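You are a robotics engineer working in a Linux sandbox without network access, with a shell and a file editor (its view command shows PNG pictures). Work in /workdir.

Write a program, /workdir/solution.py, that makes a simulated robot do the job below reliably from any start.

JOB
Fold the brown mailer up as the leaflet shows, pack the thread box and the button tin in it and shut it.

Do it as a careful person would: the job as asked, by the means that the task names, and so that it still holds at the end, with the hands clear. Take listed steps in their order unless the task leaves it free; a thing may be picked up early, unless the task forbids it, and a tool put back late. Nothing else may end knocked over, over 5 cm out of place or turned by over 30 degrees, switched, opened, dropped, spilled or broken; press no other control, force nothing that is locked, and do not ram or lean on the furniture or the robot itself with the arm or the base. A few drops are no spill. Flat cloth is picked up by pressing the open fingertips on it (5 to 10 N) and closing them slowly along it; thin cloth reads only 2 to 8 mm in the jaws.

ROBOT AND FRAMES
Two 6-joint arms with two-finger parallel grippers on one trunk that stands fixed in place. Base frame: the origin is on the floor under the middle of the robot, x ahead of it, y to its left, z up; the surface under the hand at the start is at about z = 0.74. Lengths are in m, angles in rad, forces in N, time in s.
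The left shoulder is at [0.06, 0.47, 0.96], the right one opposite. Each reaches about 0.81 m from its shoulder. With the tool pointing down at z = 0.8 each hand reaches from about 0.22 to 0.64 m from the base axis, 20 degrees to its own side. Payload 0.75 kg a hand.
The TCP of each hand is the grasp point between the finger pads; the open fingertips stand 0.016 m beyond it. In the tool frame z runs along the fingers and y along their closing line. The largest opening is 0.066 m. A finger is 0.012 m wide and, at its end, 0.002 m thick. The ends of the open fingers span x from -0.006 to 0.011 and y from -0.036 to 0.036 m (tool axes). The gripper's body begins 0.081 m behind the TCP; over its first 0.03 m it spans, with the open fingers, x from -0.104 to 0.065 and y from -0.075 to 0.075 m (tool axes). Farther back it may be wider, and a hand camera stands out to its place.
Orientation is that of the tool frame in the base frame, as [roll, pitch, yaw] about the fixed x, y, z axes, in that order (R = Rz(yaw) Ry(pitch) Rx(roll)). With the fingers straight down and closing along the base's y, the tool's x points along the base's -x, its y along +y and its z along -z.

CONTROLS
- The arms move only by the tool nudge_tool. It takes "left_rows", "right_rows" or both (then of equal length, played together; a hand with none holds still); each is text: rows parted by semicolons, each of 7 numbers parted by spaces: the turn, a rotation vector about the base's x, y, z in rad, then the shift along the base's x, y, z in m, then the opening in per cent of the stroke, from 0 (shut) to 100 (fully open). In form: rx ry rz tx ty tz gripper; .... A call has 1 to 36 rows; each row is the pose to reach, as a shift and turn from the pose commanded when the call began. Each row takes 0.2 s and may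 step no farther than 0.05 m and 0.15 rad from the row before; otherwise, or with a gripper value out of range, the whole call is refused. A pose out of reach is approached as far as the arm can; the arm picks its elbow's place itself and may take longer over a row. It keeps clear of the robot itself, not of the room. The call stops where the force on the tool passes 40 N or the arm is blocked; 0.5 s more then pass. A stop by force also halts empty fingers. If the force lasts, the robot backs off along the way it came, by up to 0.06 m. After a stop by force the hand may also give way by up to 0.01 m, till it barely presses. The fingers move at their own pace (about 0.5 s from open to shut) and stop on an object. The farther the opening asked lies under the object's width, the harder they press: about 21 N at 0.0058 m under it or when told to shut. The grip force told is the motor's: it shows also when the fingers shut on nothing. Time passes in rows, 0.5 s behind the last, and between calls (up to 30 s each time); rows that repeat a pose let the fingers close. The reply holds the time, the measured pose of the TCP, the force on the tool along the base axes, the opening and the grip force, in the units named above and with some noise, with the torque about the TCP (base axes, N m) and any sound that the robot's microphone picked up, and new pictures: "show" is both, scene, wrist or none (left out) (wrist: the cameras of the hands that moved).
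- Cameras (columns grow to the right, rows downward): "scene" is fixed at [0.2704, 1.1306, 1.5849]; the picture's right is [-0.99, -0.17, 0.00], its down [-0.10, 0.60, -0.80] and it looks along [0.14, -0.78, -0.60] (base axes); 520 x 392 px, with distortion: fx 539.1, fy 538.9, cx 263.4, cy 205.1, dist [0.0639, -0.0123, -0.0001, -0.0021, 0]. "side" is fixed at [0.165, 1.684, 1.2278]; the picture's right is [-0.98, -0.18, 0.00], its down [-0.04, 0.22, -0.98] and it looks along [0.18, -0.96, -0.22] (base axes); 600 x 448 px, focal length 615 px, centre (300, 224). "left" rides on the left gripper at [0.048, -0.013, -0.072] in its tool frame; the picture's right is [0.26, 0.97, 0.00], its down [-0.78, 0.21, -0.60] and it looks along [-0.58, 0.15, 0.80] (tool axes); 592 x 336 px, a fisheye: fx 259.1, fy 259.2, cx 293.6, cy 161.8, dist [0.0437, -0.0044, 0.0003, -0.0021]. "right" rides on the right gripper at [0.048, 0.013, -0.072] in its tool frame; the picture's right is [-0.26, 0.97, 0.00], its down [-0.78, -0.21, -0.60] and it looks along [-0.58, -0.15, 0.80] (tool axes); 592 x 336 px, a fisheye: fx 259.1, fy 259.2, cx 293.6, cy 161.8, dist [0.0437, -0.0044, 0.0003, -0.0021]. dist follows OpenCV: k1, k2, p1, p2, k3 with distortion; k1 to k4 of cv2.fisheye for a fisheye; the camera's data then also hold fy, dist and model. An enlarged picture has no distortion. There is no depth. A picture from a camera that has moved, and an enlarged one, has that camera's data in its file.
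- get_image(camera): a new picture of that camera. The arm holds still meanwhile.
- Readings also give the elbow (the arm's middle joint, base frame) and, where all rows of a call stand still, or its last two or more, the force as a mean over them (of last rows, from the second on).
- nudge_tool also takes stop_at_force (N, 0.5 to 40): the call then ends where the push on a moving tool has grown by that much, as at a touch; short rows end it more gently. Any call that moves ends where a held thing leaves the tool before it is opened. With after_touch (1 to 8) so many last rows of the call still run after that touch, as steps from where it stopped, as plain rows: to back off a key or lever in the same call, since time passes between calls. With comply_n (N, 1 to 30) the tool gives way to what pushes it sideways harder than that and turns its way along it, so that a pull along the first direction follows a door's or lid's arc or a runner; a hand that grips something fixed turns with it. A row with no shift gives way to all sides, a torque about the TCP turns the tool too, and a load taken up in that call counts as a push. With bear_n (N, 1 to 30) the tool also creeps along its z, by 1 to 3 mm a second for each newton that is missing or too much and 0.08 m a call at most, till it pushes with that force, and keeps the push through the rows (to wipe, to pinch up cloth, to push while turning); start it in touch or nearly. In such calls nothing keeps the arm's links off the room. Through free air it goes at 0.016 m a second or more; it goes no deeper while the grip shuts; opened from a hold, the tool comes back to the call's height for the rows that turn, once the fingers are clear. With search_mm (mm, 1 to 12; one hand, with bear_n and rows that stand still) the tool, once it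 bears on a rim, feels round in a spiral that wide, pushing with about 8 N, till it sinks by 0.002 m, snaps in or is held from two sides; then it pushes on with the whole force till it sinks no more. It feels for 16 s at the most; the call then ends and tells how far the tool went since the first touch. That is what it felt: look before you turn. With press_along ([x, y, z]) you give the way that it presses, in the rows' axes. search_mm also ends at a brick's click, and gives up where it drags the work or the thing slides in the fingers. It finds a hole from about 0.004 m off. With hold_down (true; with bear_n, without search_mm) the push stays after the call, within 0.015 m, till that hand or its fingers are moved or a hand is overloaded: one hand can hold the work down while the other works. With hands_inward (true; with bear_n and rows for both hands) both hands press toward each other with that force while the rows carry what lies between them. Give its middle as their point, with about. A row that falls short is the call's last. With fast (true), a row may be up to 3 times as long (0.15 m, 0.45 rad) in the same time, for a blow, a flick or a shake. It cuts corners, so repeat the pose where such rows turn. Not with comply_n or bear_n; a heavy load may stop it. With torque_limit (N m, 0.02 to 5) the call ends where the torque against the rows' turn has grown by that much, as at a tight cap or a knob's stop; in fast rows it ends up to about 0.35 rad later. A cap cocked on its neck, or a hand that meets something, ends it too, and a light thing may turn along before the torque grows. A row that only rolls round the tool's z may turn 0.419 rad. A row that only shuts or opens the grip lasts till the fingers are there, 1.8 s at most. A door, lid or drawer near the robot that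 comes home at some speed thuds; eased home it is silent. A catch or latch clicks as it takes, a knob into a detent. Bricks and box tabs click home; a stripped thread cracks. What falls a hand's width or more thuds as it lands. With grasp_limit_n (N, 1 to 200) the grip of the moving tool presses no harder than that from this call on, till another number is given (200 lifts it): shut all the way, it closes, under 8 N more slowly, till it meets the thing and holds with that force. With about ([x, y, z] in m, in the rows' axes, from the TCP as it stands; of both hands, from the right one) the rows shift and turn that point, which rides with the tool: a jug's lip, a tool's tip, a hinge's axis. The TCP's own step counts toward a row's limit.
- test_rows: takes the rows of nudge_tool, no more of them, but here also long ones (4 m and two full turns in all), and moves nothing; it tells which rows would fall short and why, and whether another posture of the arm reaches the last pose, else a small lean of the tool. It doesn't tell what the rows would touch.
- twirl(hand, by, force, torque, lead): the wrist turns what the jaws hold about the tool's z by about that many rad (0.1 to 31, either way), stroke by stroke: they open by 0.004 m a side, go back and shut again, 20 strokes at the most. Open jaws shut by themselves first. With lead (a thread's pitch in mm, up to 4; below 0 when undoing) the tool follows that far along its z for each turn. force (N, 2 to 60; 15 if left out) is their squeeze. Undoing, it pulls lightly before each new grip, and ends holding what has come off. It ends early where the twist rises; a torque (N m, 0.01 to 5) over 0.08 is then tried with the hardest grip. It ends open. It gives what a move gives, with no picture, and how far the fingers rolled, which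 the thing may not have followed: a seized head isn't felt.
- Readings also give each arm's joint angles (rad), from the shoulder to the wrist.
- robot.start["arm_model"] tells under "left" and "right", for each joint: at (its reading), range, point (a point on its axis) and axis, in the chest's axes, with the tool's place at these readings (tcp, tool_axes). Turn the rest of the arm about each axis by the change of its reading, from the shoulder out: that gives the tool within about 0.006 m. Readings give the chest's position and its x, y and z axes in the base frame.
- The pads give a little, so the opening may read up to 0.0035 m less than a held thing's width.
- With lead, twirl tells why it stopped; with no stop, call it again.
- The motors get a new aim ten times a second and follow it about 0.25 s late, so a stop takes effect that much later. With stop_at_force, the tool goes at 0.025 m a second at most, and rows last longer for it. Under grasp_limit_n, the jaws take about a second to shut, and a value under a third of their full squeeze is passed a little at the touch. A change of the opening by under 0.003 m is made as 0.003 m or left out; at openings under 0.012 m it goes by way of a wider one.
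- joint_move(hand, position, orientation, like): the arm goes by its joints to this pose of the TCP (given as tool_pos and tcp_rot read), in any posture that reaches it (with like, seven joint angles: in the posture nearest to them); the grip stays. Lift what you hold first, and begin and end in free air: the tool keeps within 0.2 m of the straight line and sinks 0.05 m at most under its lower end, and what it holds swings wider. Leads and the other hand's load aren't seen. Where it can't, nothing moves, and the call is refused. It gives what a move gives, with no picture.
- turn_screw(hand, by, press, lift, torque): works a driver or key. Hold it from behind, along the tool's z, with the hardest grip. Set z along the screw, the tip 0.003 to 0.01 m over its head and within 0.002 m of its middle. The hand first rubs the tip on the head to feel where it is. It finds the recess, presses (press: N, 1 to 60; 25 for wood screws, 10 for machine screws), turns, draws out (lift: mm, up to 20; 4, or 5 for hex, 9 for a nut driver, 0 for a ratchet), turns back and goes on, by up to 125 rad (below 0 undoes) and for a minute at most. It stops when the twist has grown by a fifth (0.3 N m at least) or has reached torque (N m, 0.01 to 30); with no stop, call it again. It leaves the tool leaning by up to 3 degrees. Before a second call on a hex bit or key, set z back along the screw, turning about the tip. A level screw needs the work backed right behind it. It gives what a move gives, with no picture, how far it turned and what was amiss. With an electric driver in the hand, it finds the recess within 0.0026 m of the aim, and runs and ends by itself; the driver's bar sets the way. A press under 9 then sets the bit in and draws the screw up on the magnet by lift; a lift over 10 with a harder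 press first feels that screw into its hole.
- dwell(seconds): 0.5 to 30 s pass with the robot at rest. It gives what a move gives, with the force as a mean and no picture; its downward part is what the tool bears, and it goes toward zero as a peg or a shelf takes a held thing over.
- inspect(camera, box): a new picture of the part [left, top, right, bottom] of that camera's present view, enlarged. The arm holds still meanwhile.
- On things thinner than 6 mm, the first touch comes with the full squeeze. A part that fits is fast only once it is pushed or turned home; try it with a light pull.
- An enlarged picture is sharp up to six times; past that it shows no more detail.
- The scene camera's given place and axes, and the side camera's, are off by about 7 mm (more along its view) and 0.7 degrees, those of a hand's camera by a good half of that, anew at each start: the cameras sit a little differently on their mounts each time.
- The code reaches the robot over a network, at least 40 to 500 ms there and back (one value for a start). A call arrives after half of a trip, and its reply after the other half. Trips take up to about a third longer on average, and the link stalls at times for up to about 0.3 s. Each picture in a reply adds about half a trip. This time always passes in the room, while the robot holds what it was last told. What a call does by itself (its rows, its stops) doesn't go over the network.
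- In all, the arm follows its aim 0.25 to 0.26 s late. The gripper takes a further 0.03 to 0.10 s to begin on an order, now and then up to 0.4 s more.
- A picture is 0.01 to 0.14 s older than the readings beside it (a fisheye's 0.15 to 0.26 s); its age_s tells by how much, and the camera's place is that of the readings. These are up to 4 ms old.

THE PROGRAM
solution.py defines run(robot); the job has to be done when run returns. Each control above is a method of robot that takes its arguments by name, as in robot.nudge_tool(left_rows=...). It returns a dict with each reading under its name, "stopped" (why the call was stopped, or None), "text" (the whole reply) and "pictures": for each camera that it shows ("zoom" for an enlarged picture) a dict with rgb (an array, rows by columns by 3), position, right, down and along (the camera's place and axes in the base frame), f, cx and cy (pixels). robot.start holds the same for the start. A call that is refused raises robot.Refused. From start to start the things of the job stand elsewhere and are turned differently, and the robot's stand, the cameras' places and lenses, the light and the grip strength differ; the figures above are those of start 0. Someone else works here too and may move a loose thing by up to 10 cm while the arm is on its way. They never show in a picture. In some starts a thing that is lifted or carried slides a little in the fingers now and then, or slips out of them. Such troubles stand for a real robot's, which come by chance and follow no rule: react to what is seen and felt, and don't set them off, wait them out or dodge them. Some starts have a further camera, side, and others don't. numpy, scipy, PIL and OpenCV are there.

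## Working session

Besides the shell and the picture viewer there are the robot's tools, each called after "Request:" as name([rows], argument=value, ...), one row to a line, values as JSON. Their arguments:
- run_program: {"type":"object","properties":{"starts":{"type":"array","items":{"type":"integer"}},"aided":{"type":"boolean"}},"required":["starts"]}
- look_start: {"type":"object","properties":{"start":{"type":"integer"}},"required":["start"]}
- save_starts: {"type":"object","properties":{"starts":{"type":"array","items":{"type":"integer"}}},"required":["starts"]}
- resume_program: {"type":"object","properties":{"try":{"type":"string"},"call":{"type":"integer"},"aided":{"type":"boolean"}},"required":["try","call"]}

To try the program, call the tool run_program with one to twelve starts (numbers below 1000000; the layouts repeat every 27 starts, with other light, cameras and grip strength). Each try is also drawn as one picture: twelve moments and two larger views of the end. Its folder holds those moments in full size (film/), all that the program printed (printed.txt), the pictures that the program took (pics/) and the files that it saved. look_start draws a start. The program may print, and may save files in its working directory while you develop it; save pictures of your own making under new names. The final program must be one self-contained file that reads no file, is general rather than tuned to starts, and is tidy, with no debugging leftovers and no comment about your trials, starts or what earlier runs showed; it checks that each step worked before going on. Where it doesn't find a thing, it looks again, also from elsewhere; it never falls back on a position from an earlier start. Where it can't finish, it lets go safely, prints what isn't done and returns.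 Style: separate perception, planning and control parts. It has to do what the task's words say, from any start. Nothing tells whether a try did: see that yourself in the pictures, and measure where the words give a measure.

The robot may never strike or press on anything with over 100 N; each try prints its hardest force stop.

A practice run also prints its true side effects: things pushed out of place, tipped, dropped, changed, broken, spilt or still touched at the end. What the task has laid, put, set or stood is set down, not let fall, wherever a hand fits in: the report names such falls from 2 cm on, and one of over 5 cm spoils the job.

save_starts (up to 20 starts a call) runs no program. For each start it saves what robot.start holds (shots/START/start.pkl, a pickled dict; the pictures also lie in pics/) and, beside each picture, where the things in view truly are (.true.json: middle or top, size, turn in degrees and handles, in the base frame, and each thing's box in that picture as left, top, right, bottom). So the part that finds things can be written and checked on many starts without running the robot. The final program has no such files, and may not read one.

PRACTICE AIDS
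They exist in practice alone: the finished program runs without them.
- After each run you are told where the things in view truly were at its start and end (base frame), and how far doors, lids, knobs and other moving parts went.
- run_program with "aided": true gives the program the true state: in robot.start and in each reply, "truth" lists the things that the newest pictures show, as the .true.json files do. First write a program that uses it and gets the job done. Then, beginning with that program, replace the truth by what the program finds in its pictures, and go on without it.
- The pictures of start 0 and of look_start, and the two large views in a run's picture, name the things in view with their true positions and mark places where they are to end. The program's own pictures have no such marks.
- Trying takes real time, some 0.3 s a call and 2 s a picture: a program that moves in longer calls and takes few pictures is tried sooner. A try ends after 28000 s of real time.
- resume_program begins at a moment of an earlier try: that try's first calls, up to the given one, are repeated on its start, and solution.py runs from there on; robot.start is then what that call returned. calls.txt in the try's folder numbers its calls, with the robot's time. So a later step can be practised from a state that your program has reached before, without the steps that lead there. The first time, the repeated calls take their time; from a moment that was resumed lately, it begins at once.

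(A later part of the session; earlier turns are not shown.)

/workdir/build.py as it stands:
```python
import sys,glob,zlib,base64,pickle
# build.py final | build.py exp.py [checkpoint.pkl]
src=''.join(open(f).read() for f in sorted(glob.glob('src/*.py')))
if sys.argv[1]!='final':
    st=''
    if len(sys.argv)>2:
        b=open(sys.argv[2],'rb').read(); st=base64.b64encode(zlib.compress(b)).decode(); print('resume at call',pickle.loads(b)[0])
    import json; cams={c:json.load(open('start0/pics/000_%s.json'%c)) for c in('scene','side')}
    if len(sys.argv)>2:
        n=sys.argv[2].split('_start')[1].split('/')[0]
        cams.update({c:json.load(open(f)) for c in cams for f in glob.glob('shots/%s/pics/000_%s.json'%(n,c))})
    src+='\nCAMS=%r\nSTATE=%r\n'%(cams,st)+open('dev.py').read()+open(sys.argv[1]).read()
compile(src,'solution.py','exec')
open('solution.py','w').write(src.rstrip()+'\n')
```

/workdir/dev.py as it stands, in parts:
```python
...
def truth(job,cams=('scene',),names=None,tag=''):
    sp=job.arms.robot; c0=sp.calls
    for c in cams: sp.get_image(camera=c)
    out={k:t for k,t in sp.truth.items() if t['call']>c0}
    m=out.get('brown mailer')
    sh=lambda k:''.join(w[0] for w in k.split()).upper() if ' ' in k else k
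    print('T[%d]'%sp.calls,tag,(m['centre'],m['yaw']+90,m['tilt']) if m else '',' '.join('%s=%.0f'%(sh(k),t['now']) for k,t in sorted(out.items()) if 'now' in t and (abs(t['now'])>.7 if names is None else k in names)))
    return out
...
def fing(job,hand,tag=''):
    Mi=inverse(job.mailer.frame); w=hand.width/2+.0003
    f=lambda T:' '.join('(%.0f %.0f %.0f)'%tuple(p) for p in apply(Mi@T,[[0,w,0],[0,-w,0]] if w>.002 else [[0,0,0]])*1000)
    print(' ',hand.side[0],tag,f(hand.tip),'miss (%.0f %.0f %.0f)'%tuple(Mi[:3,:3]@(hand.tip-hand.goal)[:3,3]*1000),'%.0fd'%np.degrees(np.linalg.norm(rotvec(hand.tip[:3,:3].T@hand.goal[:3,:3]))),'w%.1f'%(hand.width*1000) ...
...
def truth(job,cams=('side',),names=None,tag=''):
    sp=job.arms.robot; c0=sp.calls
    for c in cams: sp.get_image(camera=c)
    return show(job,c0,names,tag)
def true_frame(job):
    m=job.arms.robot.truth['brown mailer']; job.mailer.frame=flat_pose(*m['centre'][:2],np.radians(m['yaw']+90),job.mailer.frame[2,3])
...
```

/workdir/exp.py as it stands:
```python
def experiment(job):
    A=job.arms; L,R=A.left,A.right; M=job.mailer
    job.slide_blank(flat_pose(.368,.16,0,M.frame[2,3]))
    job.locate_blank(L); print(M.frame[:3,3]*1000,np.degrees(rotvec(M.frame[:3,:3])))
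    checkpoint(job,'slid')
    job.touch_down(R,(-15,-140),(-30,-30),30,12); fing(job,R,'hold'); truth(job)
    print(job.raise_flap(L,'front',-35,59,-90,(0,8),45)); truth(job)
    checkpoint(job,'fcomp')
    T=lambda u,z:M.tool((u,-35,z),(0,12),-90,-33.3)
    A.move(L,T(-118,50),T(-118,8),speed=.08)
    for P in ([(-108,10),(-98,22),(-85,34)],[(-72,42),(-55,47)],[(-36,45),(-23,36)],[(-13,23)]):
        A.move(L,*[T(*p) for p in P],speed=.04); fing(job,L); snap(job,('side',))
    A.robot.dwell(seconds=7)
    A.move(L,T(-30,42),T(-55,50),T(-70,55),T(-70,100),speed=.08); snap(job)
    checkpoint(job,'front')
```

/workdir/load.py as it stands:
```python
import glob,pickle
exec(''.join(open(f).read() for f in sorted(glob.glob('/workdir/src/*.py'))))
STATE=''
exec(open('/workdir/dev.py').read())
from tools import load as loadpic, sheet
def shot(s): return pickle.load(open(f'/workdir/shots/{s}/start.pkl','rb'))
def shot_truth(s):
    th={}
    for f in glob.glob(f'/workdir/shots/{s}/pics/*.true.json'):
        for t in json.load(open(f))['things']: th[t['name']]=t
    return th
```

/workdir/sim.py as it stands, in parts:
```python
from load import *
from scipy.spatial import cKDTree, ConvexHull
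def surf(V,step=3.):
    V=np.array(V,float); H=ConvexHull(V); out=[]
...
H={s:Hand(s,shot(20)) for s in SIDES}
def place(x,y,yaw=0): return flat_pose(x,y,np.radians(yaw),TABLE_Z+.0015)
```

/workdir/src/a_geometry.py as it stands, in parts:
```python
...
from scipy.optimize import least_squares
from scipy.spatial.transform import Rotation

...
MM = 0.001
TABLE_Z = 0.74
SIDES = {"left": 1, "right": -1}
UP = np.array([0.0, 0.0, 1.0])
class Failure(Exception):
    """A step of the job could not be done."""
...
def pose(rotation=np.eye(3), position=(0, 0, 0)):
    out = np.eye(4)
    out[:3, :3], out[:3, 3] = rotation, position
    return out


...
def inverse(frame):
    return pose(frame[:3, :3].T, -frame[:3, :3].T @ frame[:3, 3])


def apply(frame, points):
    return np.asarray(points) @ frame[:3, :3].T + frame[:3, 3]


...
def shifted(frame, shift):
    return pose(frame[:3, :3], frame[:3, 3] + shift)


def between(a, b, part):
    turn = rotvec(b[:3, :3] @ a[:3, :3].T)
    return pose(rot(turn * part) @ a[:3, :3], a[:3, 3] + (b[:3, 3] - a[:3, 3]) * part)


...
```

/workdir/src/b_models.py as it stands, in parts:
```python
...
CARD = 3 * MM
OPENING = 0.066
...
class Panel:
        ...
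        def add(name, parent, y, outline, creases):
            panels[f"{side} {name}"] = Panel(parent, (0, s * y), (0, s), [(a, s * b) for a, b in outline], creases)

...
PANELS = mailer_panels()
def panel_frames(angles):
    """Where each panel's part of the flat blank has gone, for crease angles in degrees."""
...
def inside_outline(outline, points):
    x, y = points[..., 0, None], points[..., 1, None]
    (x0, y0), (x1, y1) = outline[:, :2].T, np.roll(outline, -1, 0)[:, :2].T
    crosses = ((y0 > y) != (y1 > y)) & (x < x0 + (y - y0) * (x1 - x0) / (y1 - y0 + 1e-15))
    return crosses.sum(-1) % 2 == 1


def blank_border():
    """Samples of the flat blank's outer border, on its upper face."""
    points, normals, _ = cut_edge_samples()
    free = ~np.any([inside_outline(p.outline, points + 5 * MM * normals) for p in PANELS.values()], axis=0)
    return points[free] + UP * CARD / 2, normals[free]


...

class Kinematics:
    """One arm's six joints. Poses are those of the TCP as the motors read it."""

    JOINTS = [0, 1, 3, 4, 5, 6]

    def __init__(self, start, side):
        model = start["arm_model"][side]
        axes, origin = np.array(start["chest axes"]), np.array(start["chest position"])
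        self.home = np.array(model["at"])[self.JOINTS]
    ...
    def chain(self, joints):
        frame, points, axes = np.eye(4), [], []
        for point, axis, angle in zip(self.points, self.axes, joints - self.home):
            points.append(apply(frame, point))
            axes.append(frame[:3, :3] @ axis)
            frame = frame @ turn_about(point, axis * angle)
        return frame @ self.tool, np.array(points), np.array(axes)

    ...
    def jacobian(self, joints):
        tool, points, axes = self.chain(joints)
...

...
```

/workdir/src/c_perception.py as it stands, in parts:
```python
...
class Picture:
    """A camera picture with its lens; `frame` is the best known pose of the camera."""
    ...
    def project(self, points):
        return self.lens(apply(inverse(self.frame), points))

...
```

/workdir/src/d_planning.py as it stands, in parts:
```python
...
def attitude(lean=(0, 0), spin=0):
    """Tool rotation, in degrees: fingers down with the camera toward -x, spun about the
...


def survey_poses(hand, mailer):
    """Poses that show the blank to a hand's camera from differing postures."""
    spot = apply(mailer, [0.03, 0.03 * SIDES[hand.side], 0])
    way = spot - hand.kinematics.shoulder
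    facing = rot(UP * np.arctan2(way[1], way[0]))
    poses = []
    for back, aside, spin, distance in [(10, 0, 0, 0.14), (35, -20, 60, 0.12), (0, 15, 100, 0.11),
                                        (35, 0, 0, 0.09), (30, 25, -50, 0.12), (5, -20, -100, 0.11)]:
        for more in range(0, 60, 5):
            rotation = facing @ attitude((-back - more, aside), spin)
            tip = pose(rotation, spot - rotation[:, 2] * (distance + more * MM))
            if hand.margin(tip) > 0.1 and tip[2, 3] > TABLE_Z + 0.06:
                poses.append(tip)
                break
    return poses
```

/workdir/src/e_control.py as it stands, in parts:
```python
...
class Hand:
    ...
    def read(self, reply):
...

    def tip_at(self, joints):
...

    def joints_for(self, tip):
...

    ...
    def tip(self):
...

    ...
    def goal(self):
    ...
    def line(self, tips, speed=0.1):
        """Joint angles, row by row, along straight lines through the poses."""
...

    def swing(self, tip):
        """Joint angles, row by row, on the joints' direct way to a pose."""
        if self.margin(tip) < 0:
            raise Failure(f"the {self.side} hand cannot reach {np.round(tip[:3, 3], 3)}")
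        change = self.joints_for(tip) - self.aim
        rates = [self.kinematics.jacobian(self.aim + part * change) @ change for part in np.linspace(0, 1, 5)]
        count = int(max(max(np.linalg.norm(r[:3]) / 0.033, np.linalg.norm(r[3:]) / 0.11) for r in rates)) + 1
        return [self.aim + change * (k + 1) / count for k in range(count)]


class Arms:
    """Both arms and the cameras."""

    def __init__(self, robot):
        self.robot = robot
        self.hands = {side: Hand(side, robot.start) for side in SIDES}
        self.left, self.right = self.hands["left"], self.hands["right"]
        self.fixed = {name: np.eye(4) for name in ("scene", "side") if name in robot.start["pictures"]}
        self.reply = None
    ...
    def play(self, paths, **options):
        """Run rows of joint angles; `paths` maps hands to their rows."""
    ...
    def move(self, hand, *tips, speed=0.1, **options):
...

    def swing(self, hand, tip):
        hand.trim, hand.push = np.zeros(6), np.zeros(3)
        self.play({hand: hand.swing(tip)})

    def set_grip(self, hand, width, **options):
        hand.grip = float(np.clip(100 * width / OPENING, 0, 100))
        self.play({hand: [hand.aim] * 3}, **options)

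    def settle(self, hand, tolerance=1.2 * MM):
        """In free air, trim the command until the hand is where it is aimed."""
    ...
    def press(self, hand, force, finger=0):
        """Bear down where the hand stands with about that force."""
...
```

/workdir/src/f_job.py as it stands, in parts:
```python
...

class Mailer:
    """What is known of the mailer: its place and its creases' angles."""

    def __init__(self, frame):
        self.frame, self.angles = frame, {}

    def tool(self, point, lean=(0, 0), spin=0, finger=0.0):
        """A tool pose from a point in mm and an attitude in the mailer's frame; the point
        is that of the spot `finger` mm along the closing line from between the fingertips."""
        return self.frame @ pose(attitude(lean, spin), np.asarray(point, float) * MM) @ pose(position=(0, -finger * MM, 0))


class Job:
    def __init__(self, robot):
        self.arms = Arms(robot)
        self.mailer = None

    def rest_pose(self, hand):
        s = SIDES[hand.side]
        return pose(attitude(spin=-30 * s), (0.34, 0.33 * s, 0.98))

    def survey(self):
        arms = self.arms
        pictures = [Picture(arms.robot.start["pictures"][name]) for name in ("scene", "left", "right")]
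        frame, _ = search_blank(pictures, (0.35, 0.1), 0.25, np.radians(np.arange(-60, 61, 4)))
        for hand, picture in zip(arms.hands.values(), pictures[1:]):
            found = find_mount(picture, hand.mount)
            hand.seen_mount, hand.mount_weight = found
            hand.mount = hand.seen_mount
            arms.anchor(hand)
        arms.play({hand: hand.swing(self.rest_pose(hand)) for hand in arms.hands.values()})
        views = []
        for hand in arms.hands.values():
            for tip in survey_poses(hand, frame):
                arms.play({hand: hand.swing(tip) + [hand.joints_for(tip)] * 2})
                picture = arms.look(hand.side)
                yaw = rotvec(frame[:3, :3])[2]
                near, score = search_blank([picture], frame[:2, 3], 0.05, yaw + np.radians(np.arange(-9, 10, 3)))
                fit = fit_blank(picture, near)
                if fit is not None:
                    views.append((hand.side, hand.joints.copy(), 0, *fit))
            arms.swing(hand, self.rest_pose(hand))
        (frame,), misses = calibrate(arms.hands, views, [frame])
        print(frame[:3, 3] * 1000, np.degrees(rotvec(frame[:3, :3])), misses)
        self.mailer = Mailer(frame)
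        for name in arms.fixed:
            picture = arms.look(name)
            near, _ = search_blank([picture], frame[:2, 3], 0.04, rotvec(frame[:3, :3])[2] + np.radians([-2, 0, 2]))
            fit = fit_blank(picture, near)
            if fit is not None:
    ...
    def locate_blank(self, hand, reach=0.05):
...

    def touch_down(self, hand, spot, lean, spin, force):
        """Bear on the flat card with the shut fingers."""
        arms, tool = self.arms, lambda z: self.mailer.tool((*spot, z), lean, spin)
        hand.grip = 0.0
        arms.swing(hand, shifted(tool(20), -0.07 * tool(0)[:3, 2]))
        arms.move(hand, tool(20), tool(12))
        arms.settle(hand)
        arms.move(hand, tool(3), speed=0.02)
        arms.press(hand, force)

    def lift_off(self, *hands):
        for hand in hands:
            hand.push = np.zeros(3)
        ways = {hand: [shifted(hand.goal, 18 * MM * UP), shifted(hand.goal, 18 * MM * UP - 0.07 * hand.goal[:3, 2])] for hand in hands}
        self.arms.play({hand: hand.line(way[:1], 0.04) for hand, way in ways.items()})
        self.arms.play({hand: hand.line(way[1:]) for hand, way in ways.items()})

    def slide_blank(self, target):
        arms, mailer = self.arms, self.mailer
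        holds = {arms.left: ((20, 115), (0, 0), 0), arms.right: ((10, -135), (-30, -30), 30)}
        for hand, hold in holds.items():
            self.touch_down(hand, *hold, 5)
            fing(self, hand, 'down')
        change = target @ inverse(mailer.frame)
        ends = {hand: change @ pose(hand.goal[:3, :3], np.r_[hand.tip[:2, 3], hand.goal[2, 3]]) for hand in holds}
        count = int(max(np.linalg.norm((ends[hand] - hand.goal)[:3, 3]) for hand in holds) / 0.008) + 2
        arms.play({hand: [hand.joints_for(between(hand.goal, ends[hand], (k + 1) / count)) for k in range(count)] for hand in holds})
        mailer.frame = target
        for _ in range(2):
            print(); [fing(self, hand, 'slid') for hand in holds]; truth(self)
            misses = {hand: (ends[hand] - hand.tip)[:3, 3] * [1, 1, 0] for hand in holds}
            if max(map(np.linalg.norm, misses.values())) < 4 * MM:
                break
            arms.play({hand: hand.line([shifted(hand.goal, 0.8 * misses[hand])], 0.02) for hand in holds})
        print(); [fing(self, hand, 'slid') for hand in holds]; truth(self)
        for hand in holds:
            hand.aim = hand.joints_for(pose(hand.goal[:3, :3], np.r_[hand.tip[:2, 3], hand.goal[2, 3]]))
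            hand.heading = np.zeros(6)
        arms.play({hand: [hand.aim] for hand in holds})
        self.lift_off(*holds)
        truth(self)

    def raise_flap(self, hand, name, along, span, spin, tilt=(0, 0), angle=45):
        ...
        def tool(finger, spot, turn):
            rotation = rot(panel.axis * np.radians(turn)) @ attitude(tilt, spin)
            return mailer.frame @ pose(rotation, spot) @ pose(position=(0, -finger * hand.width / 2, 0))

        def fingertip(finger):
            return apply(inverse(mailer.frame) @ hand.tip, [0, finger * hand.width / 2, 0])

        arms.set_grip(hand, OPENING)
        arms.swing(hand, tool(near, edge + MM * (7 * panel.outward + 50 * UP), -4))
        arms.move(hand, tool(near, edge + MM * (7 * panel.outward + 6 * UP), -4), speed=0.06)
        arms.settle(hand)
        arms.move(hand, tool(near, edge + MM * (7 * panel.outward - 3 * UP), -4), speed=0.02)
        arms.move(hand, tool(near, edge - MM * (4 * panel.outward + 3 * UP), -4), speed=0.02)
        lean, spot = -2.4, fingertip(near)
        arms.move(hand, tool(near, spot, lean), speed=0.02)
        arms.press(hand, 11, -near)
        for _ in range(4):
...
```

```bash
cd /workdir && python - <<'E'
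s=open('src/b_models.py').read()
a=s.index('def blank_border')
s=s[:a]+'''def panel_distance(name, frame, points):
    """Distance of points from a panel whose part of the flat blank has gone to `frame`."""
    local, ring = apply(inverse(frame), points), PANELS[name].outline[:, :2]
    sides, offsets = np.roll(ring, -1, 0) - ring, local[:, None, :2] - ring
    along = np.clip((offsets * sides).sum(-1) / (sides ** 2).sum(-1), 0, 1)
    aside = np.linalg.norm(offsets - along[..., None] * sides, axis=-1).min(1) * ~inside_outline(ring, local)
    return np.hypot(aside, local[:, 2]) - CARD / 2


'''+s[a:]
a=s.index('class Kinematics')
s=s[:a]+'''def frustum(low, high):
    """A lattice through a solid between two rectangles, each (height behind the fingertips,
    least x, most x, least y, most y) in mm, in the axes of the tool."""
    def spread(a, b):
        return np.linspace(a, b, int(abs(b - a) / 18) + 2)

    points = []
    for height in spread(low[0], high[0]):
        _, x0, x1, y0, y1 = np.add(low, np.subtract(high, low) * (height - low[0]) / (high[0] - low[0]))
        points += [(x, y, -height) for x in spread(x0, x1) for y in spread(y0, y1)]
    return np.array(points) * MM


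FINGER = np.vstack([frustum((0, -5, 5, 0, 2.5), (62, -28, 18, 6, 27)), frustum((70, -26, 16, 6, 27), (80, -23, 14, 6, 27))])
PALM = np.vstack([frustum((86, -30, 25, -76, 76), (116, -30, 25, -76, 76)), frustum((130, -37, 28, -26, 26), (225, -37, 28, -28, 28)),
                  frustum((113, -112, -64, -22, 22), (158, -102, -32, -22, 22)), frustum((80, 38, 64, -25, 25), (105, 25, 60, -25, 25))])


def hand_points(tip, width):
    finger = FINGER + [0, width / 2, 0]
    return apply(tip, np.vstack([finger, finger * [1, -1, 1], PALM]))


def platform_distance(points):
    """Distance of points from the robot's own platform, which overhangs the table."""
    return np.hypot(np.maximum(points[:, 0] - 0.175, 0), np.maximum(points[:, 2] - 0.835, 0)).min()


class Mailer:
    """What is known of the mailer: its place and its creases' angles."""

    def __init__(self, frame):
        self.frame, self.angles = frame, {}

    def tool(self, point, lean=(0, 0), spin=0, finger=0.0):
        """A tool pose from a point in mm and an attitude in the mailer's frame; the point
        is that of the spot `finger` mm along the closing line from between the fingertips."""
        return self.frame @ pose(attitude(lean, spin), np.asarray(point, float) * MM) @ pose(position=(0, -finger * MM, 0))

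    def distance(self, points):
        frames = panel_frames(self.angles)
        return np.min([panel_distance(name, self.frame @ frames[name], points) for name in PANELS], axis=0)


'''+s[a:]
open('src/b_models.py','w').write(s)

s=open('src/d_planning.py').read()
a=s.index('DOWN = '); b=s.index('def survey_poses')
att=s[a:b]; s=s[:a]+s[b:]
s=s.rstrip()+'''


def drawn_back(tip, distance):
    return shifted(tip, -distance * tip[:3, 2])


def ease(hand, way):
    """How safely a hand can follow straight lines through the poses; below 0 it cannot."""
    tips = [between(a, b, part) for a, b in zip(way, way[1:]) for part in (0, 0.25, 0.5, 0.75)] + [way[-1]]
    rows = [hand.joints_for(tip) for tip in tips]
    margin = min(hand.kinematics.margin(joints) for joints in rows)
    if margin < 0 or np.abs(np.diff(rows + rows[-1:], axis=0)).max() > 0.7:
        return -1.0
    return min(margin, 10 * min(platform_distance(hand_points(tip, OPENING)) for tip in tips) - 0.01)


def easiest(options, rate, enough=0.15):
    """The first option that rates well enough, else the best."""
    best = (0.0, None)
    for option in options:
        rating = rate(option)
        if rating >= enough:
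            return option
        best = max(best, (rating, option), key=lambda pair: pair[0])
    if best[1] is None:
        raise Failure("a place is out of the hand's reach")
    return best[1]


def arm_solid(hand, joints):
    """Points of a hand and its forearm, and their radii."""
    points, axes = hand_points(hand.tip_at(joints), hand.grip * OPENING / 100), hand.kinematics.chain(joints)[1]
    forearm = np.linspace(axes[2], axes[4], 10)
    return np.vstack([points, forearm]), np.r_[np.zeros(len(points)), np.full(len(forearm), 0.04)]


def clearance(hand, joints, mailer, other):
    """The least distance of an arm from the mailer, the other arm, the platform and low things on the table."""
    (points, radii), (others, other_radii) = arm_solid(hand, joints), arm_solid(other, other.aim)
    gaps, nearest = cKDTree(others).query(points)
    return min((mailer.distance(points) - radii).min(), (gaps - radii - other_radii[nearest]).min(),
               platform_distance(points), points[:, 2].min() - TABLE_Z - 0.02)


def rest_pose(hand):
    side = SIDES[hand.side]
    return pose(attitude(spin=-30 * side), (0.34, 0.33 * side, 0.98))


def plan_travel(hand, tip, mailer, other):
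    """Postures through which a hand gets to a pose, by the joints' direct ways, without touching anything."""
    side, here = SIDES[hand.side], hand.goal
    aside = [shifted(end, shift) for shift in ([0, 0, 0.06], [0, 0.08 * side, 0.06], [0, 0.15 * side, 0.12]) for end in (here, tip)]
    pairs = list(zip(aside[::2], aside[1::2]))
    routes = [()] + [(via,) for via in aside] + pairs + [(rest_pose(hand),)] + [(a, rest_pose(hand), b) for a, b in pairs]
    routes = [[hand.joints_for(stop) for stop in (*route, tip)] for route in routes]
    routes = [route for route in routes if min(map(hand.kinematics.margin, route)) > 0]

    def room(route):
        return min(clearance(hand, joints, mailer, other)
                   for a, b in zip([hand.aim] + route, route) for joints in np.linspace(a, b, int(np.abs(b - a).max() / 0.1) + 3))

    if not routes:
        raise Failure(f"the {hand.side} hand cannot reach {np.round(tip[:3, 3], 2)}")
    at_ends = min(clearance(hand, joints, mailer, other) for joints in (hand.aim, routes[0][-1]))
    return easiest(routes, lambda route: 1 + room(route), 1 + min(0.015, at_ends - 2 * MM))

'''
open('src/d_planning.py','w').write(s)
s=open('src/a_geometry.py').read().rstrip()+'\n\n\n'+att.rstrip()+'\n\n'
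s=s.replace('from scipy.spatial.transform','from scipy.spatial import cKDTree\nfrom scipy.spatial.transform')
open('src/a_geometry.py','w').write(s)

s=open('src/e_control.py').read()
a=s.index('    def swing(self, tip)'); b=s.index('class Arms')
s=s[:a]+'''    def swing(self, postures):
        """Joint angles, row by row, on the joints' direct ways through the postures."""
        rows = []
        for a, b in zip([self.aim] + postures, postures):
            rates = [self.kinematics.jacobian(joints) @ (b - a) for joints in np.linspace(a, b, 5)]
            count = int(max(max(np.linalg.norm(r[:3]) / 0.033, np.linalg.norm(r[3:]) / 0.11) for r in rates)) + 1
            rows += list(np.linspace(a, b, count + 1)[1:])
        return rows


'''+s[b:]
a=s.index('    def swing(self, hand, tip)'); b=s.index('    def set_grip')
s=s[:a]+'''    def other(self, hand):
        return self.right if hand is self.left else self.left

    def travel(self, hand, tip, mailer):
        """Go to a pose through free air."""
        hand.trim, hand.push = np.zeros(6), np.zeros(3)
        self.play({hand: hand.swing(plan_travel(hand, tip, mailer, self.other(hand)))})

'''+s[b:]
open('src/e_control.py','w').write(s)

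s=open('src/f_job.py').read()
a=s.index('class Mailer'); b=s.index('class Job'); s=s[:a]+s[b:]
a=s.index('    def rest_pose'); b=s.index('    def survey'); s=s[:a]+'''    def travel(self, hand, tip):
        self.arms.travel(hand, tip, self.mailer)

    def park(self, hand):
        self.travel(hand, rest_pose(hand))

'''+s[b:]
s=s.replace("arms.play({hand: hand.swing(self.rest_pose(hand)) for hand in arms.hands.values()})","arms.play({hand: hand.swing([hand.joints_for(rest_pose(hand))]) for hand in arms.hands.values()})\n        self.mailer = Mailer(frame)")
s=s.replace("arms.play({hand: hand.swing(tip) + [hand.joints_for(tip)] * 2})","self.travel(hand, tip)")
s=s.replace("arms.swing(hand, self.rest_pose(hand))","self.park(hand)")
s=s.replace("arms.swing(hand, tool(near","self.travel(hand, tool(near")
a=s.index('    def touch_down'); b=s.index('    def lift_off')
s=s[:a]+'''    def touch_down(self, hand, holds, force, places=()):
        """Bear on the flat card with the shut fingers, in the easiest of the holds (spot, lean, spin),
        which must also suit the mailer's other `places`."""
        def way(hold, mailer):
            over = mailer.tool((*hold[0], 12), *hold[1:])
            return [shifted(drawn_back(over, 0.04), 0.03 * UP), over, shifted(over, -9 * MM * UP)]

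        mailers = [self.mailer, *map(Mailer, places)]
        high, over, down = way(easiest(holds, lambda hold: min(ease(hand, way(hold, m)) for m in mailers)), self.mailer)
        hand.grip = 0.0
        self.travel(hand, high)
        self.arms.move(hand, over)
        self.arms.settle(hand)
        self.arms.move(hand, down, speed=0.02)
        self.arms.press(hand, force)

'''+s[b:]
s=s.replace("[shifted(hand.goal, 18 * MM * UP), shifted(hand.goal, 18 * MM * UP - 0.07 * hand.goal[:3, 2])]","[shifted(hand.goal, 15 * MM * UP), shifted(drawn_back(hand.goal, 0.04), 0.039 * UP)]")
s=s.replace('''        holds = {arms.left: ((20, 115), (0, 0), 0), arms.right: ((10, -135), (-30, -30), 30)}
        for hand, hold in holds.items():
            self.touch_down(hand, *hold, 5)
''','''        leans = [(0, 0), (-5, -15), (-10, -25), (-30, -30), (0, -38)]
        holds = {arms.left: [((u, 118), (lean, 0), 0) for u in (20, 40) for lean in (0, 10)],
                 arms.right: [((u, v), lean, 30) for lean in leans for u in (0, 30) for v in (-118, -185)]}
        for hand in holds:
            self.touch_down(hand, holds[hand], 5, [between(mailer.frame, target, 0.5), target])
''')
open('src/f_job.py','w').write(s)
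s=open('exp.py').read().replace("job.touch_down(R,(-15,-140),(-30,-30),30,12)","job.touch_down(R,[((-15,-138),le,30) for le in ((-10,-22),(-30,-30),(0,-38))],12)").replace("job.locate_blank(L);","job.travel(L,M.tool((20,30,130),(0,0),0)); job.locate_blank(L);")
open('exp.py','w').write(s)
E
cat > t.py <<'E'
from sim import *
import time
M=Mailer(place(.365,.15)); L,R=H['left'],H['right']; print(len(hand_points(np.eye(4),0)))
M.angles={'back':81,'front':84}
for h in (L,R): h.aim=h.joints_for(rest_pose(h))
L.aim=L.joints_for(M.tool((-20,20,70),(-15,15),0))
t=time.time(); r=plan_travel(L,M.tool((110,50,70),(30,40),-90),M,R); print(len(r),time.time()-t,[L.tip_at(q)[:3,3] for q in r])
for yc in (.1,.15,.21):
  M=Mailer(place(.365,yc))
  print([ '%.2f'%ease(R,[shifted(drawn_back(o,.04),.03*UP),o]) for le in ((0,0),(-10,-22),(-20,-25),(-30,-30),(0,-38)) for o in [M.tool((-15,-138,10),le,30)]])
E
python t.py; python build.py exp.py runs/007_start20/ck_survey.pkl
```

```text
542
3 1.7505810260772705 [array([0.3, 0.3, 0.9]), array([0.5, 0.3, 0.9]), array([0.5, 0.2, 0.8])]
['0.39', '0.29', '0.05', '0.12', '0.39']
['0.23', '0.38', '0.16', '0.14', '0.38']
['-1.00', '0.33', '0.32', '0.19', '0.35']
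resume at call 29
```

```bash
cd /workdir && cat > t.py <<'E'
from sim import *
L,R=H['left'],H['right']
res=[]
M=Mailer(place(.365,.15))
for le in [(u,v) for u in (-20,-10,0,10) for v in (-25,-32,-38)]:
  for sp in (-90,-60,0,30,60,90,120):
    e=[]
    for yc in (.11,.15,.18,.21):
        M=Mailer(place(.365,yc)); o=M.tool((-15,-138,3),le,sp); e.append(ease(R,[shifted(drawn_back(o,.04),.04*UP),o]))
    if min(e)<.12: continue
    P=hand_points(o,0); P=P[P[:,2]>TABLE_Z+.015]; c=[]
    for n in('front','back'):
        d=[]
        for a in range(60,145,10): M.angles={n:a}; d.append(M.distance(P).min())
        c.append(min(d)*1000)
    res.append((min(c[1],13),min(e),le,sp,c,P[:,2].min()))
for r in sorted(res)[::-1][:10]: print(r[2:4],'%.2f'%r[1],np.array(r[4]))
E
python t.py
```

```text
((0, -38), 90) 0.34 [ 5.7 14.5]
((0, -38), 60) 0.34 [ 4.8 13.9]
((0, -32), 90) 0.32 [ 3.7 13.7]
((-10, -38), 120) 0.15 [ 5.2 13.4]
((-10, -32), 90) 0.14 [ 3.2 13.7]
((0, -38), 120) 0.34 [ 7.3 12.9]
((-10, -38), 90) 0.15 [ 5.1 12.9]
((-10, -38), 60) 0.15 [ 3.7 12.8]
((10, -38), 90) 0.27 [ 6.4 12.4]
((-10, -38), 30) 0.15 [ 7.6 11.9]
```

```bash
cd /workdir && sed -i 's/\[((-15,-138),le,30) for le in ((-10,-22),(-30,-30),(0,-38))\]/[((-3,-137),(0,-38),90)]/' exp.py && python build.py exp.py runs/007_start20/ck_survey.pkl
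```

```text
resume at call 29
```

Request:
resume_program(try="007_start20", call=29, aided=true)

```text
start 20: the program ran to its end; ended at 170 s after 58 calls; force stops 0; side effects: parcel right side is still touched; parcel right roll is still touched; picture: runs/033_start20/film.png
truly, at the start (base frame, m): brown mailer middle [0.335, 0.095, 0.741], turned -80.0 degrees; thread box middle [0.421, -0.202, 0.753], turned 24.0 degrees; brown mailer inside top [0.339, 0.095, 0.743], turned -80.0 degrees; button tin middle [0.461, -0.277, 0.752], turned 38.0 degrees; brown mailer back wall middle [0.415, 0.109, 0.741], turned to -0.0 degrees (shut 90.0, open 0.0); brown mailer front wall middle [0.256, 0.08, 0.741], turned to -0.0 degrees (shut 90.0, open 0.0); brown mailer left outer wall middle [0.314, 0.211, 0.741], turned to -0.0 degrees (shut 90.0, open 0.0); brown mailer right outer wall middle [0.356, -0.022, 0.741], turned to -0.0 degrees (shut 90.0, open 0.0); brown mailer left back ear middle [0.394, 0.214, 0.741], turned to 0.0 degrees (shut 90.0, open 0.0); brown mailer left front ear middle [0.238, 0.186, 0.741], turned to -0.0 degrees (shut 90.0, open 0.0); brown mailer right back ear middle [0.432, 0.003, 0.741], turned to 0.0 degrees (shut 90.0, open 0.0); brown mailer right front ear middle [0.276, -0.025, 0.741], turned to -0.0 degrees (shut 90.0, open 0.0); brown mailer left wall top middle [0.308, 0.243, 0.741], turned to -0.0 degrees (shut 90.0, open 0.0); brown mailer right wall top middle [0.362, -0.054, 0.741], turned to -0.0 degrees (shut 90.0, open 0.0); brown mailer lid middle [0.493, 0.123, 0.741], turned to -0.0 degrees (shut 90.0, open 0.0); brown mailer left inner wall middle [0.303, 0.275, 0.741], turned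 to -0.0 degrees (shut 90.0, open 0.0)
truly, at the end (base frame, m): brown mailer middle [0.348, 0.156, 0.742], turned -84.0 degrees; thread box middle [0.421, -0.202, 0.753], turned 24.0 degrees; brown mailer inside top [0.352, 0.156, 0.743], turned -84.0 degrees; button tin middle [0.461, -0.277, 0.752], turned 38.0 degrees; brown mailer right wall top middle [0.364, 0.006, 0.741], turned to 0.2 degrees (shut 90.0, open 0.0); brown mailer right inner wall middle [0.367, -0.026, 0.742], turned to 1.3 degrees (shut 90.0, open 0.0); brown mailer right outer wall middle [0.361, 0.038, 0.741], turned to -0.0 degrees (shut 90.0, open 0.0); brown mailer right front ear middle [0.28, 0.041, 0.742], turned to 0.5 degrees (shut 90.0, open 0.0); brown mailer right back ear middle [0.439, 0.057, 0.742], turned to 0.0 degrees (shut 90.0, open 0.0); brown mailer front wall middle [0.268, 0.147, 0.742], turned to 0.4 degrees (shut 90.0, open 0.0); brown mailer back wall middle [0.429, 0.164, 0.742], turned to -0.0 degrees (shut 90.0, open 0.0); brown mailer right lid wing middle [0.518, 0.074, 0.742], turned to 0.3 degrees (shut 90.0, open 0.0); brown mailer left front ear middle [0.258, 0.254, 0.742], turned to 0.8 degrees (shut 90.0, open 0.0); brown mailer left outer wall middle [0.336, 0.273, 0.742], turned to 0.1 degrees (shut 90.0, open 0.0); brown mailer lid middle [0.508, 0.172, 0.742], turned to 0.1 degrees (shut 90.0, open 0.0); brown mailer left back ear middle [0.416, 0.271, 0.742], turned to 0.8 degrees (shut 90.0, open 0.0)
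truly, parts that move: brown mailer back wall turns from 90 (shut) to 0 (open) degrees: -0 at the start, -0 to -0 on the way, -0 at the end; brown mailer front wall turns from 90 (shut) to 0 (open) degrees: -0 at the start, -0 to 0.4 on the way, 0.4 at the end; brown mailer left outer wall turns from 90 (shut) to 0 (open) degrees: -0 at the start, -0 to 0.1 on the way, 0.1 at the end; brown mailer right outer wall turns from 90 (shut) to 0 (open) degrees: -0 at the start, -0 to -0 on the way, -0 at the end; brown mailer left back ear turns from 90 (shut) to 0 (open) degrees: 0 at the start, 0 to 0.8 on the way, 0.8 at the end; brown mailer left front ear turns from 90 (shut) to 0 (open) degrees: -0 at the start, -0 to 0.8 on the way, 0.8 at the end; brown mailer right back ear turns from 90 (shut) to 0 (open) degrees: 0 at the start, 0 to 0 on the way, 0 at the end; brown mailer right front ear turns from 90 (shut) to 0 (open) degrees: -0 at the start, -0 to 0.5 on the way, 0.5 at the end
  l down (17 122 0) miss (-3 4 -3) 1d w0.0 F(4 -4 11)   r down (3 -184 1) miss (3 1 -2) 1d w0.0 F(3 2 6) 
  l slid (13 123 0) miss (-5 2 -3) 1d w0.0 F(-6 2 4)   r slid (7 -191 1) miss (4 -7 -2) 1d w0.0 F(-7 -12 6) T[43]  (350 144 742 y7 t0) 

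  l slid (16 124 0) miss (-6 4 -3) 1d w0.0 F(-8 4 6)   r slid (7 -188 1) miss (6 -10 -2) 1d w0.0 F(-7 -12 6) T[45]  (351 145 742 y7 t0) 

  l slid (19 123 -0) miss (-4 6 -3) 2d w0.0 F(-9 7 7)   r slid (7 -187 1) miss (10 -13 -2) 2d w0.0 F(-8 -16 8) T[47]  (352 145 742 y6 t0) 
T[51]  (351 145 742 y6 t0) 
[352.2 143.1 740. ] [0.  0.  6.1]
CK slid 53
  r hold (-2 -135 5) miss (2 2 2) 4d w0.0 F(-0 1 19) T[58]  (352 147 742 y6 t0) 
  l closed (-53 -40 2) (-117 -42 -1) miss (-1 -1 0) 2d w63.1 F(2 -4 6) 
  l up (-53 -39 2) (-91 -37 36) miss (0 2 -2) 5d w50.5 F(-8 3 23) T[71]  (352 147 741 y7 t0) 
False
T[74]  (348 156 742 y6 t0) 
CK fcomp 74
  l  (-18 -34 35) (-84 -34 35) miss (0 1 1) 0d w65.5 F(-1 -0 -7) T[77]  (348 156 742 y6 t0) 
  l  (12 -35 46) (-55 -35 47) miss (0 -0 -1) 0d w65.5 F(-6 7 2) T[79]  (348 156 742 y6 t0) 
  l  (44 -36 37) (-22 -35 37) miss (1 -0 1) 0d w65.5 F(-7 9 2) T[81]  (348 156 742 y6 t0) 
  l  (56 -36 23) (-11 -37 23) miss (2 -1 0) 0d w65.5 F(-6 7 4) T[83]  (348 156 742 y6 t0) 
T[87]  (348 156 742 y6 t0) 
CK front 87
CK end 87
```

```bash
cd /workdir
cat > t.py <<'E'
from load import *
ims=[]
rows=sorted((shot_truth(s)['brown mailer']['centre'][0],s) for s in range(27))
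print([(s,x,shot_truth(s)['brown mailer']['centre'][1],shot_truth(s)['brown mailer']['yaw']+90) for x,s in rows])
for x,s in [rows[i] for i in (0,1,2,3,8,13,20,26)]:
    p=Picture(shot(s)['pictures']['scene'])
    X,Y=np.meshgrid(np.arange(.85,.08,-.002),np.arange(.5,-.45,-.002),indexing='ij')
    px=p.project(np.stack([X,Y,X*0+.741],-1)).astype(np.float32)
    im=cv2.remap(p.rgb,px[...,0],px[...,1],cv2.INTER_LINEAR).clip(0,255).astype(np.uint8).copy()
    for g in (.2,.3,.6,.7): cv2.line(im,(0,int((.85-g)/.002)),(25,int((.85-g)/.002)),(255,0,0)); cv2.line(im,(240,int((.85-g)/.002)),(260,int((.85-g)/.002)),(255,0,0))
    cv2.putText(im,'%d x%.3f'%(s,x),(5,15),0,.5,(255,255,0)); ims.append(im)
cv2.imwrite('v/a.png',np.vstack([np.hstack(ims[:4]),np.hstack(ims[4:])])[...,::-1])
E
python t.py
```

```text
[(4, 0.24, 0.123, -21.0), (23, 0.25, 0.172, -12.0), (22, 0.286, 0.148, -4.0), (14, 0.296, 0.182, 18.0), (6, 0.298, 0.063, -15.0), (10, 0.298, 0.212, 18.0), (5, 0.3, 0.077, 12.0), (9, 0.309, 0.093, -17.0), (25, 0.31, 0.174, 6.0), (19, 0.311, 0.051, -8.0), (1, 0.313, 0.189, 4.0), (7, 0.328, 0.25, 11.0), (20, 0.335, 0.095, 10.0), (11, 0.342, 0.087, 14.0), (13, 0.349, 0.144, 21.0), (16, 0.349, 0.145, -26.0), (24, 0.353, 0.152, 19.0), (0, 0.354, 0.161, 19.0), (21, 0.354, 0.165, -6.0), (17, 0.356, -0.011, 9.0), (2, 0.368, 0.034, -14.0), (18, 0.372, 0.097, 14.0), (3, 0.373, 0.159, 5.0), (15, 0.375, 0.049, -12.0), (26, 0.393, 0.046, 18.0), (12, 0.401, 0.162, 15.0), (8, 0.404, 0.17, 5.0)]
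```

View /workdir/v/a.png

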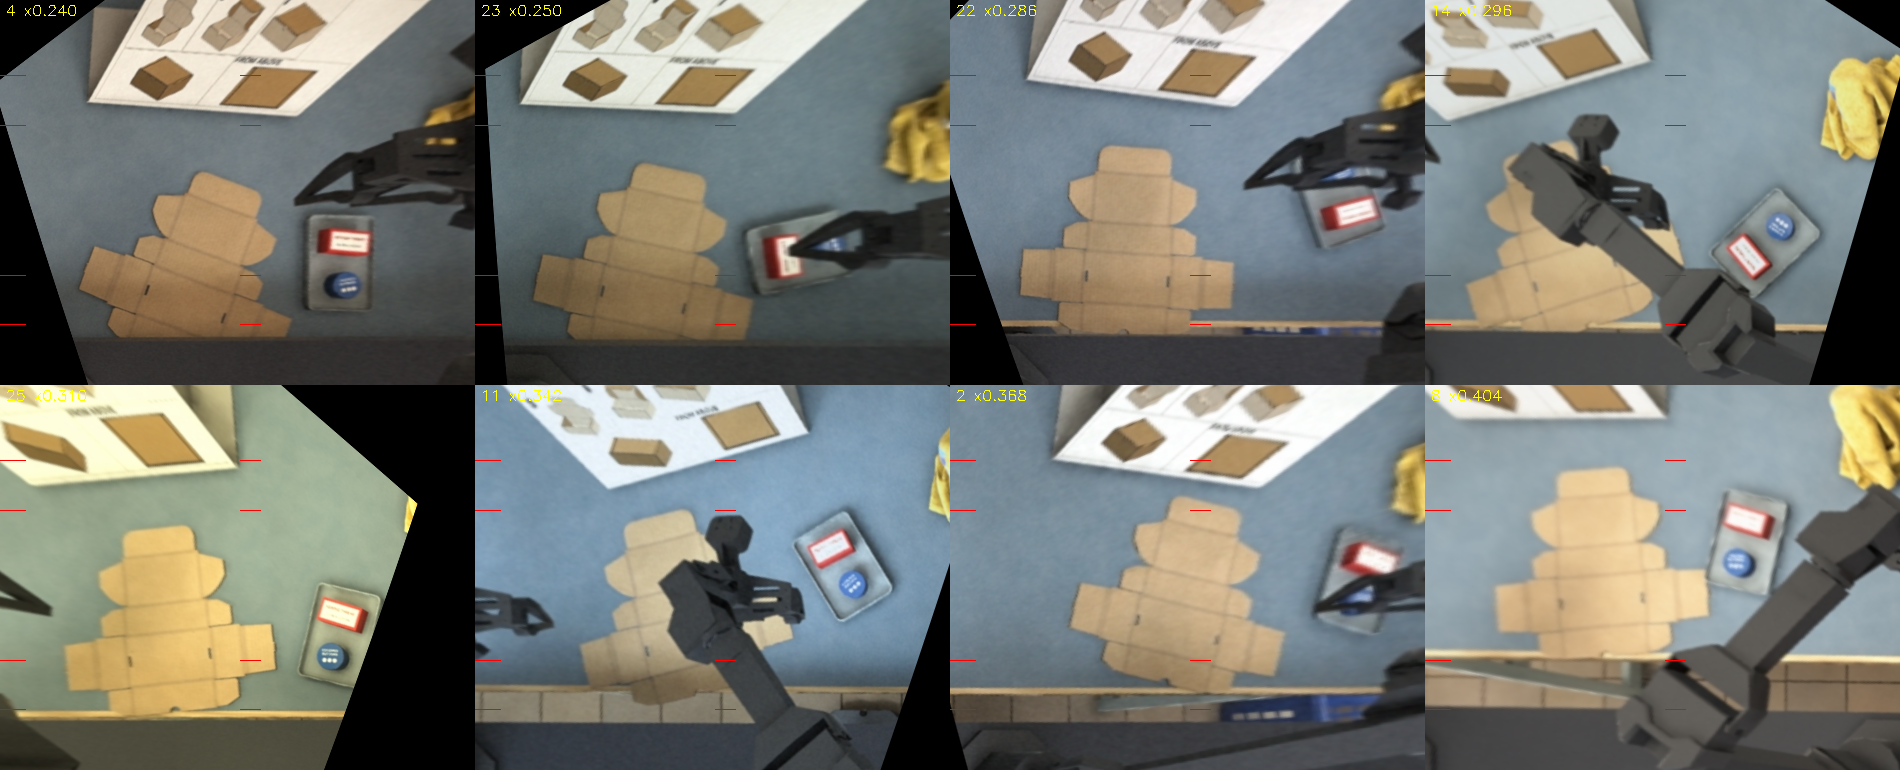

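```bash
cd /workdir && cat > exp.py <<'E'
def experiment(job):
    A=job.arms; L,R=A.left,A.right; M=job.mailer
    truth(job); true_frame(job); sg=1
    for tag,spot,le,sp,w,f,fg in [('closed3',(25,0),(0,0),0,0,3,0),('closed10',(25,0),(0,0),0,0,10,0),('open6',(25,0),(0,0),0,66,6,0),('open6b',(25,0),(0,0),-90,30,6,0),
            ('leanY',(25,0),(0,25),0,0,6,0),('leanYb',(25,0),(0,25),-90,0,6,0),('leanX',(25,0),(20,0),-90,0,6,0),('leanXb',(25,0),(20,0),-90,0,6,0),('gap',(53,0),(12,0),-90,40,6,20),('gapb',(53,0),(12,0),-90,40,6,20),('inner',(25,0),(-4,0),-90,12,6,0)]:
        T=lambda z,d=0:shifted(M.tool((*spot,z),le,sp,fg),[d,0,0])
        L.grip=w/.66; job.travel(L,T(45)); A.move(L,T(10)); A.settle(L); A.move(L,T(1),speed=.02); A.press(L,f,np.sign(fg))
        a=L.tip[:3,3]; m0=M.frame.copy(); p0=apply(inverse(m0),a)
        A.move(L,T(1,sg*.04),speed=.04); b=L.tip[:3,3]; fing(job,L,tag); truth(job); true_frame(job)
        print('      finger',(b-a)*1000,'card',(apply(M.frame,p0)-a)*1000)
        job.lift_off(L); A.robot.get_image(camera='side'); true_frame(job); sg=1 if M.frame[0,3]<.37 else -1
E
python build.py exp.py runs/033_start20/ck_slid.pkl
```

```text
resume at call 53
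```

Request:
resume_program(try="033_start20", call=53, aided=true)

```text
start 20: the program ran to its end; ended at 264 s after 122 calls; force stops 0; side effects: none; picture: runs/034_start20/film.png
truly, at the start (base frame, m): brown mailer middle [0.335, 0.095, 0.741], turned -80.0 degrees; thread box middle [0.421, -0.202, 0.753], turned 24.0 degrees; brown mailer inside top [0.339, 0.095, 0.743], turned -80.0 degrees; button tin middle [0.461, -0.277, 0.752], turned 38.0 degrees; brown mailer back wall middle [0.415, 0.109, 0.741], turned to -0.0 degrees (shut 90.0, open 0.0); brown mailer front wall middle [0.256, 0.08, 0.741], turned to -0.0 degrees (shut 90.0, open 0.0); brown mailer left outer wall middle [0.314, 0.211, 0.741], turned to -0.0 degrees (shut 90.0, open 0.0); brown mailer right outer wall middle [0.356, -0.022, 0.741], turned to -0.0 degrees (shut 90.0, open 0.0); brown mailer left back ear middle [0.394, 0.214, 0.741], turned to 0.0 degrees (shut 90.0, open 0.0); brown mailer left front ear middle [0.238, 0.186, 0.741], turned to -0.0 degrees (shut 90.0, open 0.0); brown mailer right back ear middle [0.432, 0.003, 0.741], turned to 0.0 degrees (shut 90.0, open 0.0); brown mailer right front ear middle [0.276, -0.025, 0.741], turned to -0.0 degrees (shut 90.0, open 0.0); brown mailer left wall top middle [0.308, 0.243, 0.741], turned to -0.0 degrees (shut 90.0, open 0.0); brown mailer right wall top middle [0.362, -0.054, 0.741], turned to -0.0 degrees (shut 90.0, open 0.0); brown mailer lid middle [0.493, 0.123, 0.741], turned to -0.0 degrees (shut 90.0, open 0.0); brown mailer left inner wall middle [0.303, 0.275, 0.741], turned to -0.0 degrees (shut 90.0, open 0.0)
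truly, at the end (base frame, m): brown mailer middle [0.382, 0.139, 0.742], turned -82.0 degrees; thread box middle [0.421, -0.202, 0.753], turned 24.0 degrees; brown mailer inside top [0.386, 0.139, 0.743], turned -82.0 degrees; button tin middle [0.461, -0.277, 0.752], turned 38.0 degrees; brown mailer back wall middle [0.462, 0.15, 0.742], turned to 0.0 degrees (shut 90.0, open 0.0); brown mailer right wall top middle [0.402, -0.011, 0.742], turned to -0.1 degrees (shut 90.0, open 0.0); brown mailer right inner wall middle [0.406, -0.042, 0.742], turned to 0.1 degrees (shut 90.0, open 0.0); brown mailer right outer wall middle [0.398, 0.022, 0.742], turned to 0.0 degrees (shut 90.0, open 0.0); brown mailer right front ear middle [0.317, 0.022, 0.742], turned to 0.0 degrees (shut 90.0, open 0.0); brown mailer left back ear middle [0.446, 0.256, 0.742], turned to 0.0 degrees (shut 90.0, open 0.0); brown mailer front wall middle [0.302, 0.128, 0.742], turned to 0.0 degrees (shut 90.0, open 0.0); brown mailer right back ear middle [0.475, 0.043, 0.742], turned to 0.0 degrees (shut 90.0, open 0.0); brown mailer left outer wall middle [0.366, 0.256, 0.742], turned to 0.0 degrees (shut 90.0, open 0.0); brown mailer lid middle [0.541, 0.16, 0.742], turned to -0.0 degrees (shut 90.0, open 0.0); brown mailer left wall top middle [0.361, 0.288, 0.742], turned to 0.1 degrees (shut 90.0, open 0.0); brown mailer left front ear middle [0.288, 0.234, 0.742], turned to 0.0 degrees (shut 90.0, open 0.0)
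truly, parts that move: brown mailer back wall turns from 90 (shut) to 0 (open) degrees: -0 at the start, -0 to -0 on the way, 0 at the end; brown mailer front wall turns from 90 (shut) to 0 (open) degrees: -0 at the start, -0 to -0 on the way, 0 at the end; brown mailer left outer wall turns from 90 (shut) to 0 (open) degrees: -0 at the start, -0 to -0 on the way, 0 at the end; brown mailer right outer wall turns from 90 (shut) to 0 (open) degrees: -0 at the start, -0 to -0 on the way, 0 at the end; brown mailer left back ear turns from 90 (shut) to 0 (open) degrees: 0 at the start, 0 to 0 on the way, 0 at the end; brown mailer left front ear turns from 90 (shut) to 0 (open) degrees: -0 at the start, -0 to -0 on the way, 0 at the end; brown mailer right back ear turns from 90 (shut) to 0 (open) degrees: 0 at the start, 0 to 0 on the way, 0 at the end; brown mailer right front ear turns from 90 (shut) to 0 (open) degrees: -0 at the start, -0 to -0 on the way, 0 at the end
T[54]  (351 145 742 y6 t0) 
  l closed3 (61 -4 0) miss (-4 -0 -1) 1d w0.0 F(-9 8 6) T[61]  (368 145 741 y6 t0) 
      finger [32.9  2.3 -1.3] card [17.  0.  0.]
  l closed10 (51 -10 0) miss (-14 -6 -1) 2d w0.0 F(-11 8 15) T[73]  (395 138 741 y6 t0) 
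      finger [27.5 -8.6  0.3] card [27. -7.  0.]
  l open6 (-11 41 0) (-10 -26 0) miss (4 3 -1) 1d w66.0 F(8 -8 0) T[85]  (371 142 741 y7 t0) 
      finger [-39.2   7.1  -0.6] card [-25.    4.5   0. ]
  l open6b (4 7 1) (-26 7 1) miss (4 2 -0) 1d w29.5 F(8 -7 1) T[95]  (345 145 741 y7 t0) 
      finger [-39.1   5.9  -0.4] card [-25.   3.   0.]
  l leanY (53 -13 0) miss (-11 -8 -1) 2d w0.0 F(-11 6 14) T[107]  (371 139 741 y7 t0) 
      finger [28.  -5.3 -0.4] card [26. -6.  0.]
  l leanYb (-5 9 3) miss (9 5 2) 1d w0.0 F(9 -5 0) T[117]  (344 144 741 y7 t0) 
      finger [-34.8   7.1   0.5] card [-28.   4.   0.]
  l leanX (58 -8 0) miss (-6 -3 -1) 3d w0.0 F(-11 7 12) T[126]  (373 138 741 y7 t0) 
      finger [36.1 -3.9 -0.4] card [31. -6.  0.]
  l leanXb (-4 10 1) miss (11 5 0) 2d w0.0 F(10 -8 -1) T[138]  (351 143 741 y7 t0) 
      finger [-28.6   5.4   0.9] card [-22.   4.   0.]
  l gap (85 -9 0) (46 -8 9) miss (-7 -4 -0) 1d w39.4 F(-10 7 8) T[150]  (382 139 742 y7 t0) 
      finger [35.9 -3.9  0.9] card [32. -4.  0.]
  l gapb (19 7 1) (-21 7 9) miss (6 2 -0) 1d w40.0 F(9 -7 0) T[162]  (357 142 741 y8 t0) 
      finger [-39.1   6.5   0.4] card [-26.    3.7   0. ]
  l inner (60 -11 1) (47 -11 0) miss (-12 -5 -0) 1d w12.4 F(-9 6 10) T[172]  (381 138 741 y8 t0) 
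      finger [25.7 -2.9 -0.3] card [25. -4.  0.]
CK end 175
```

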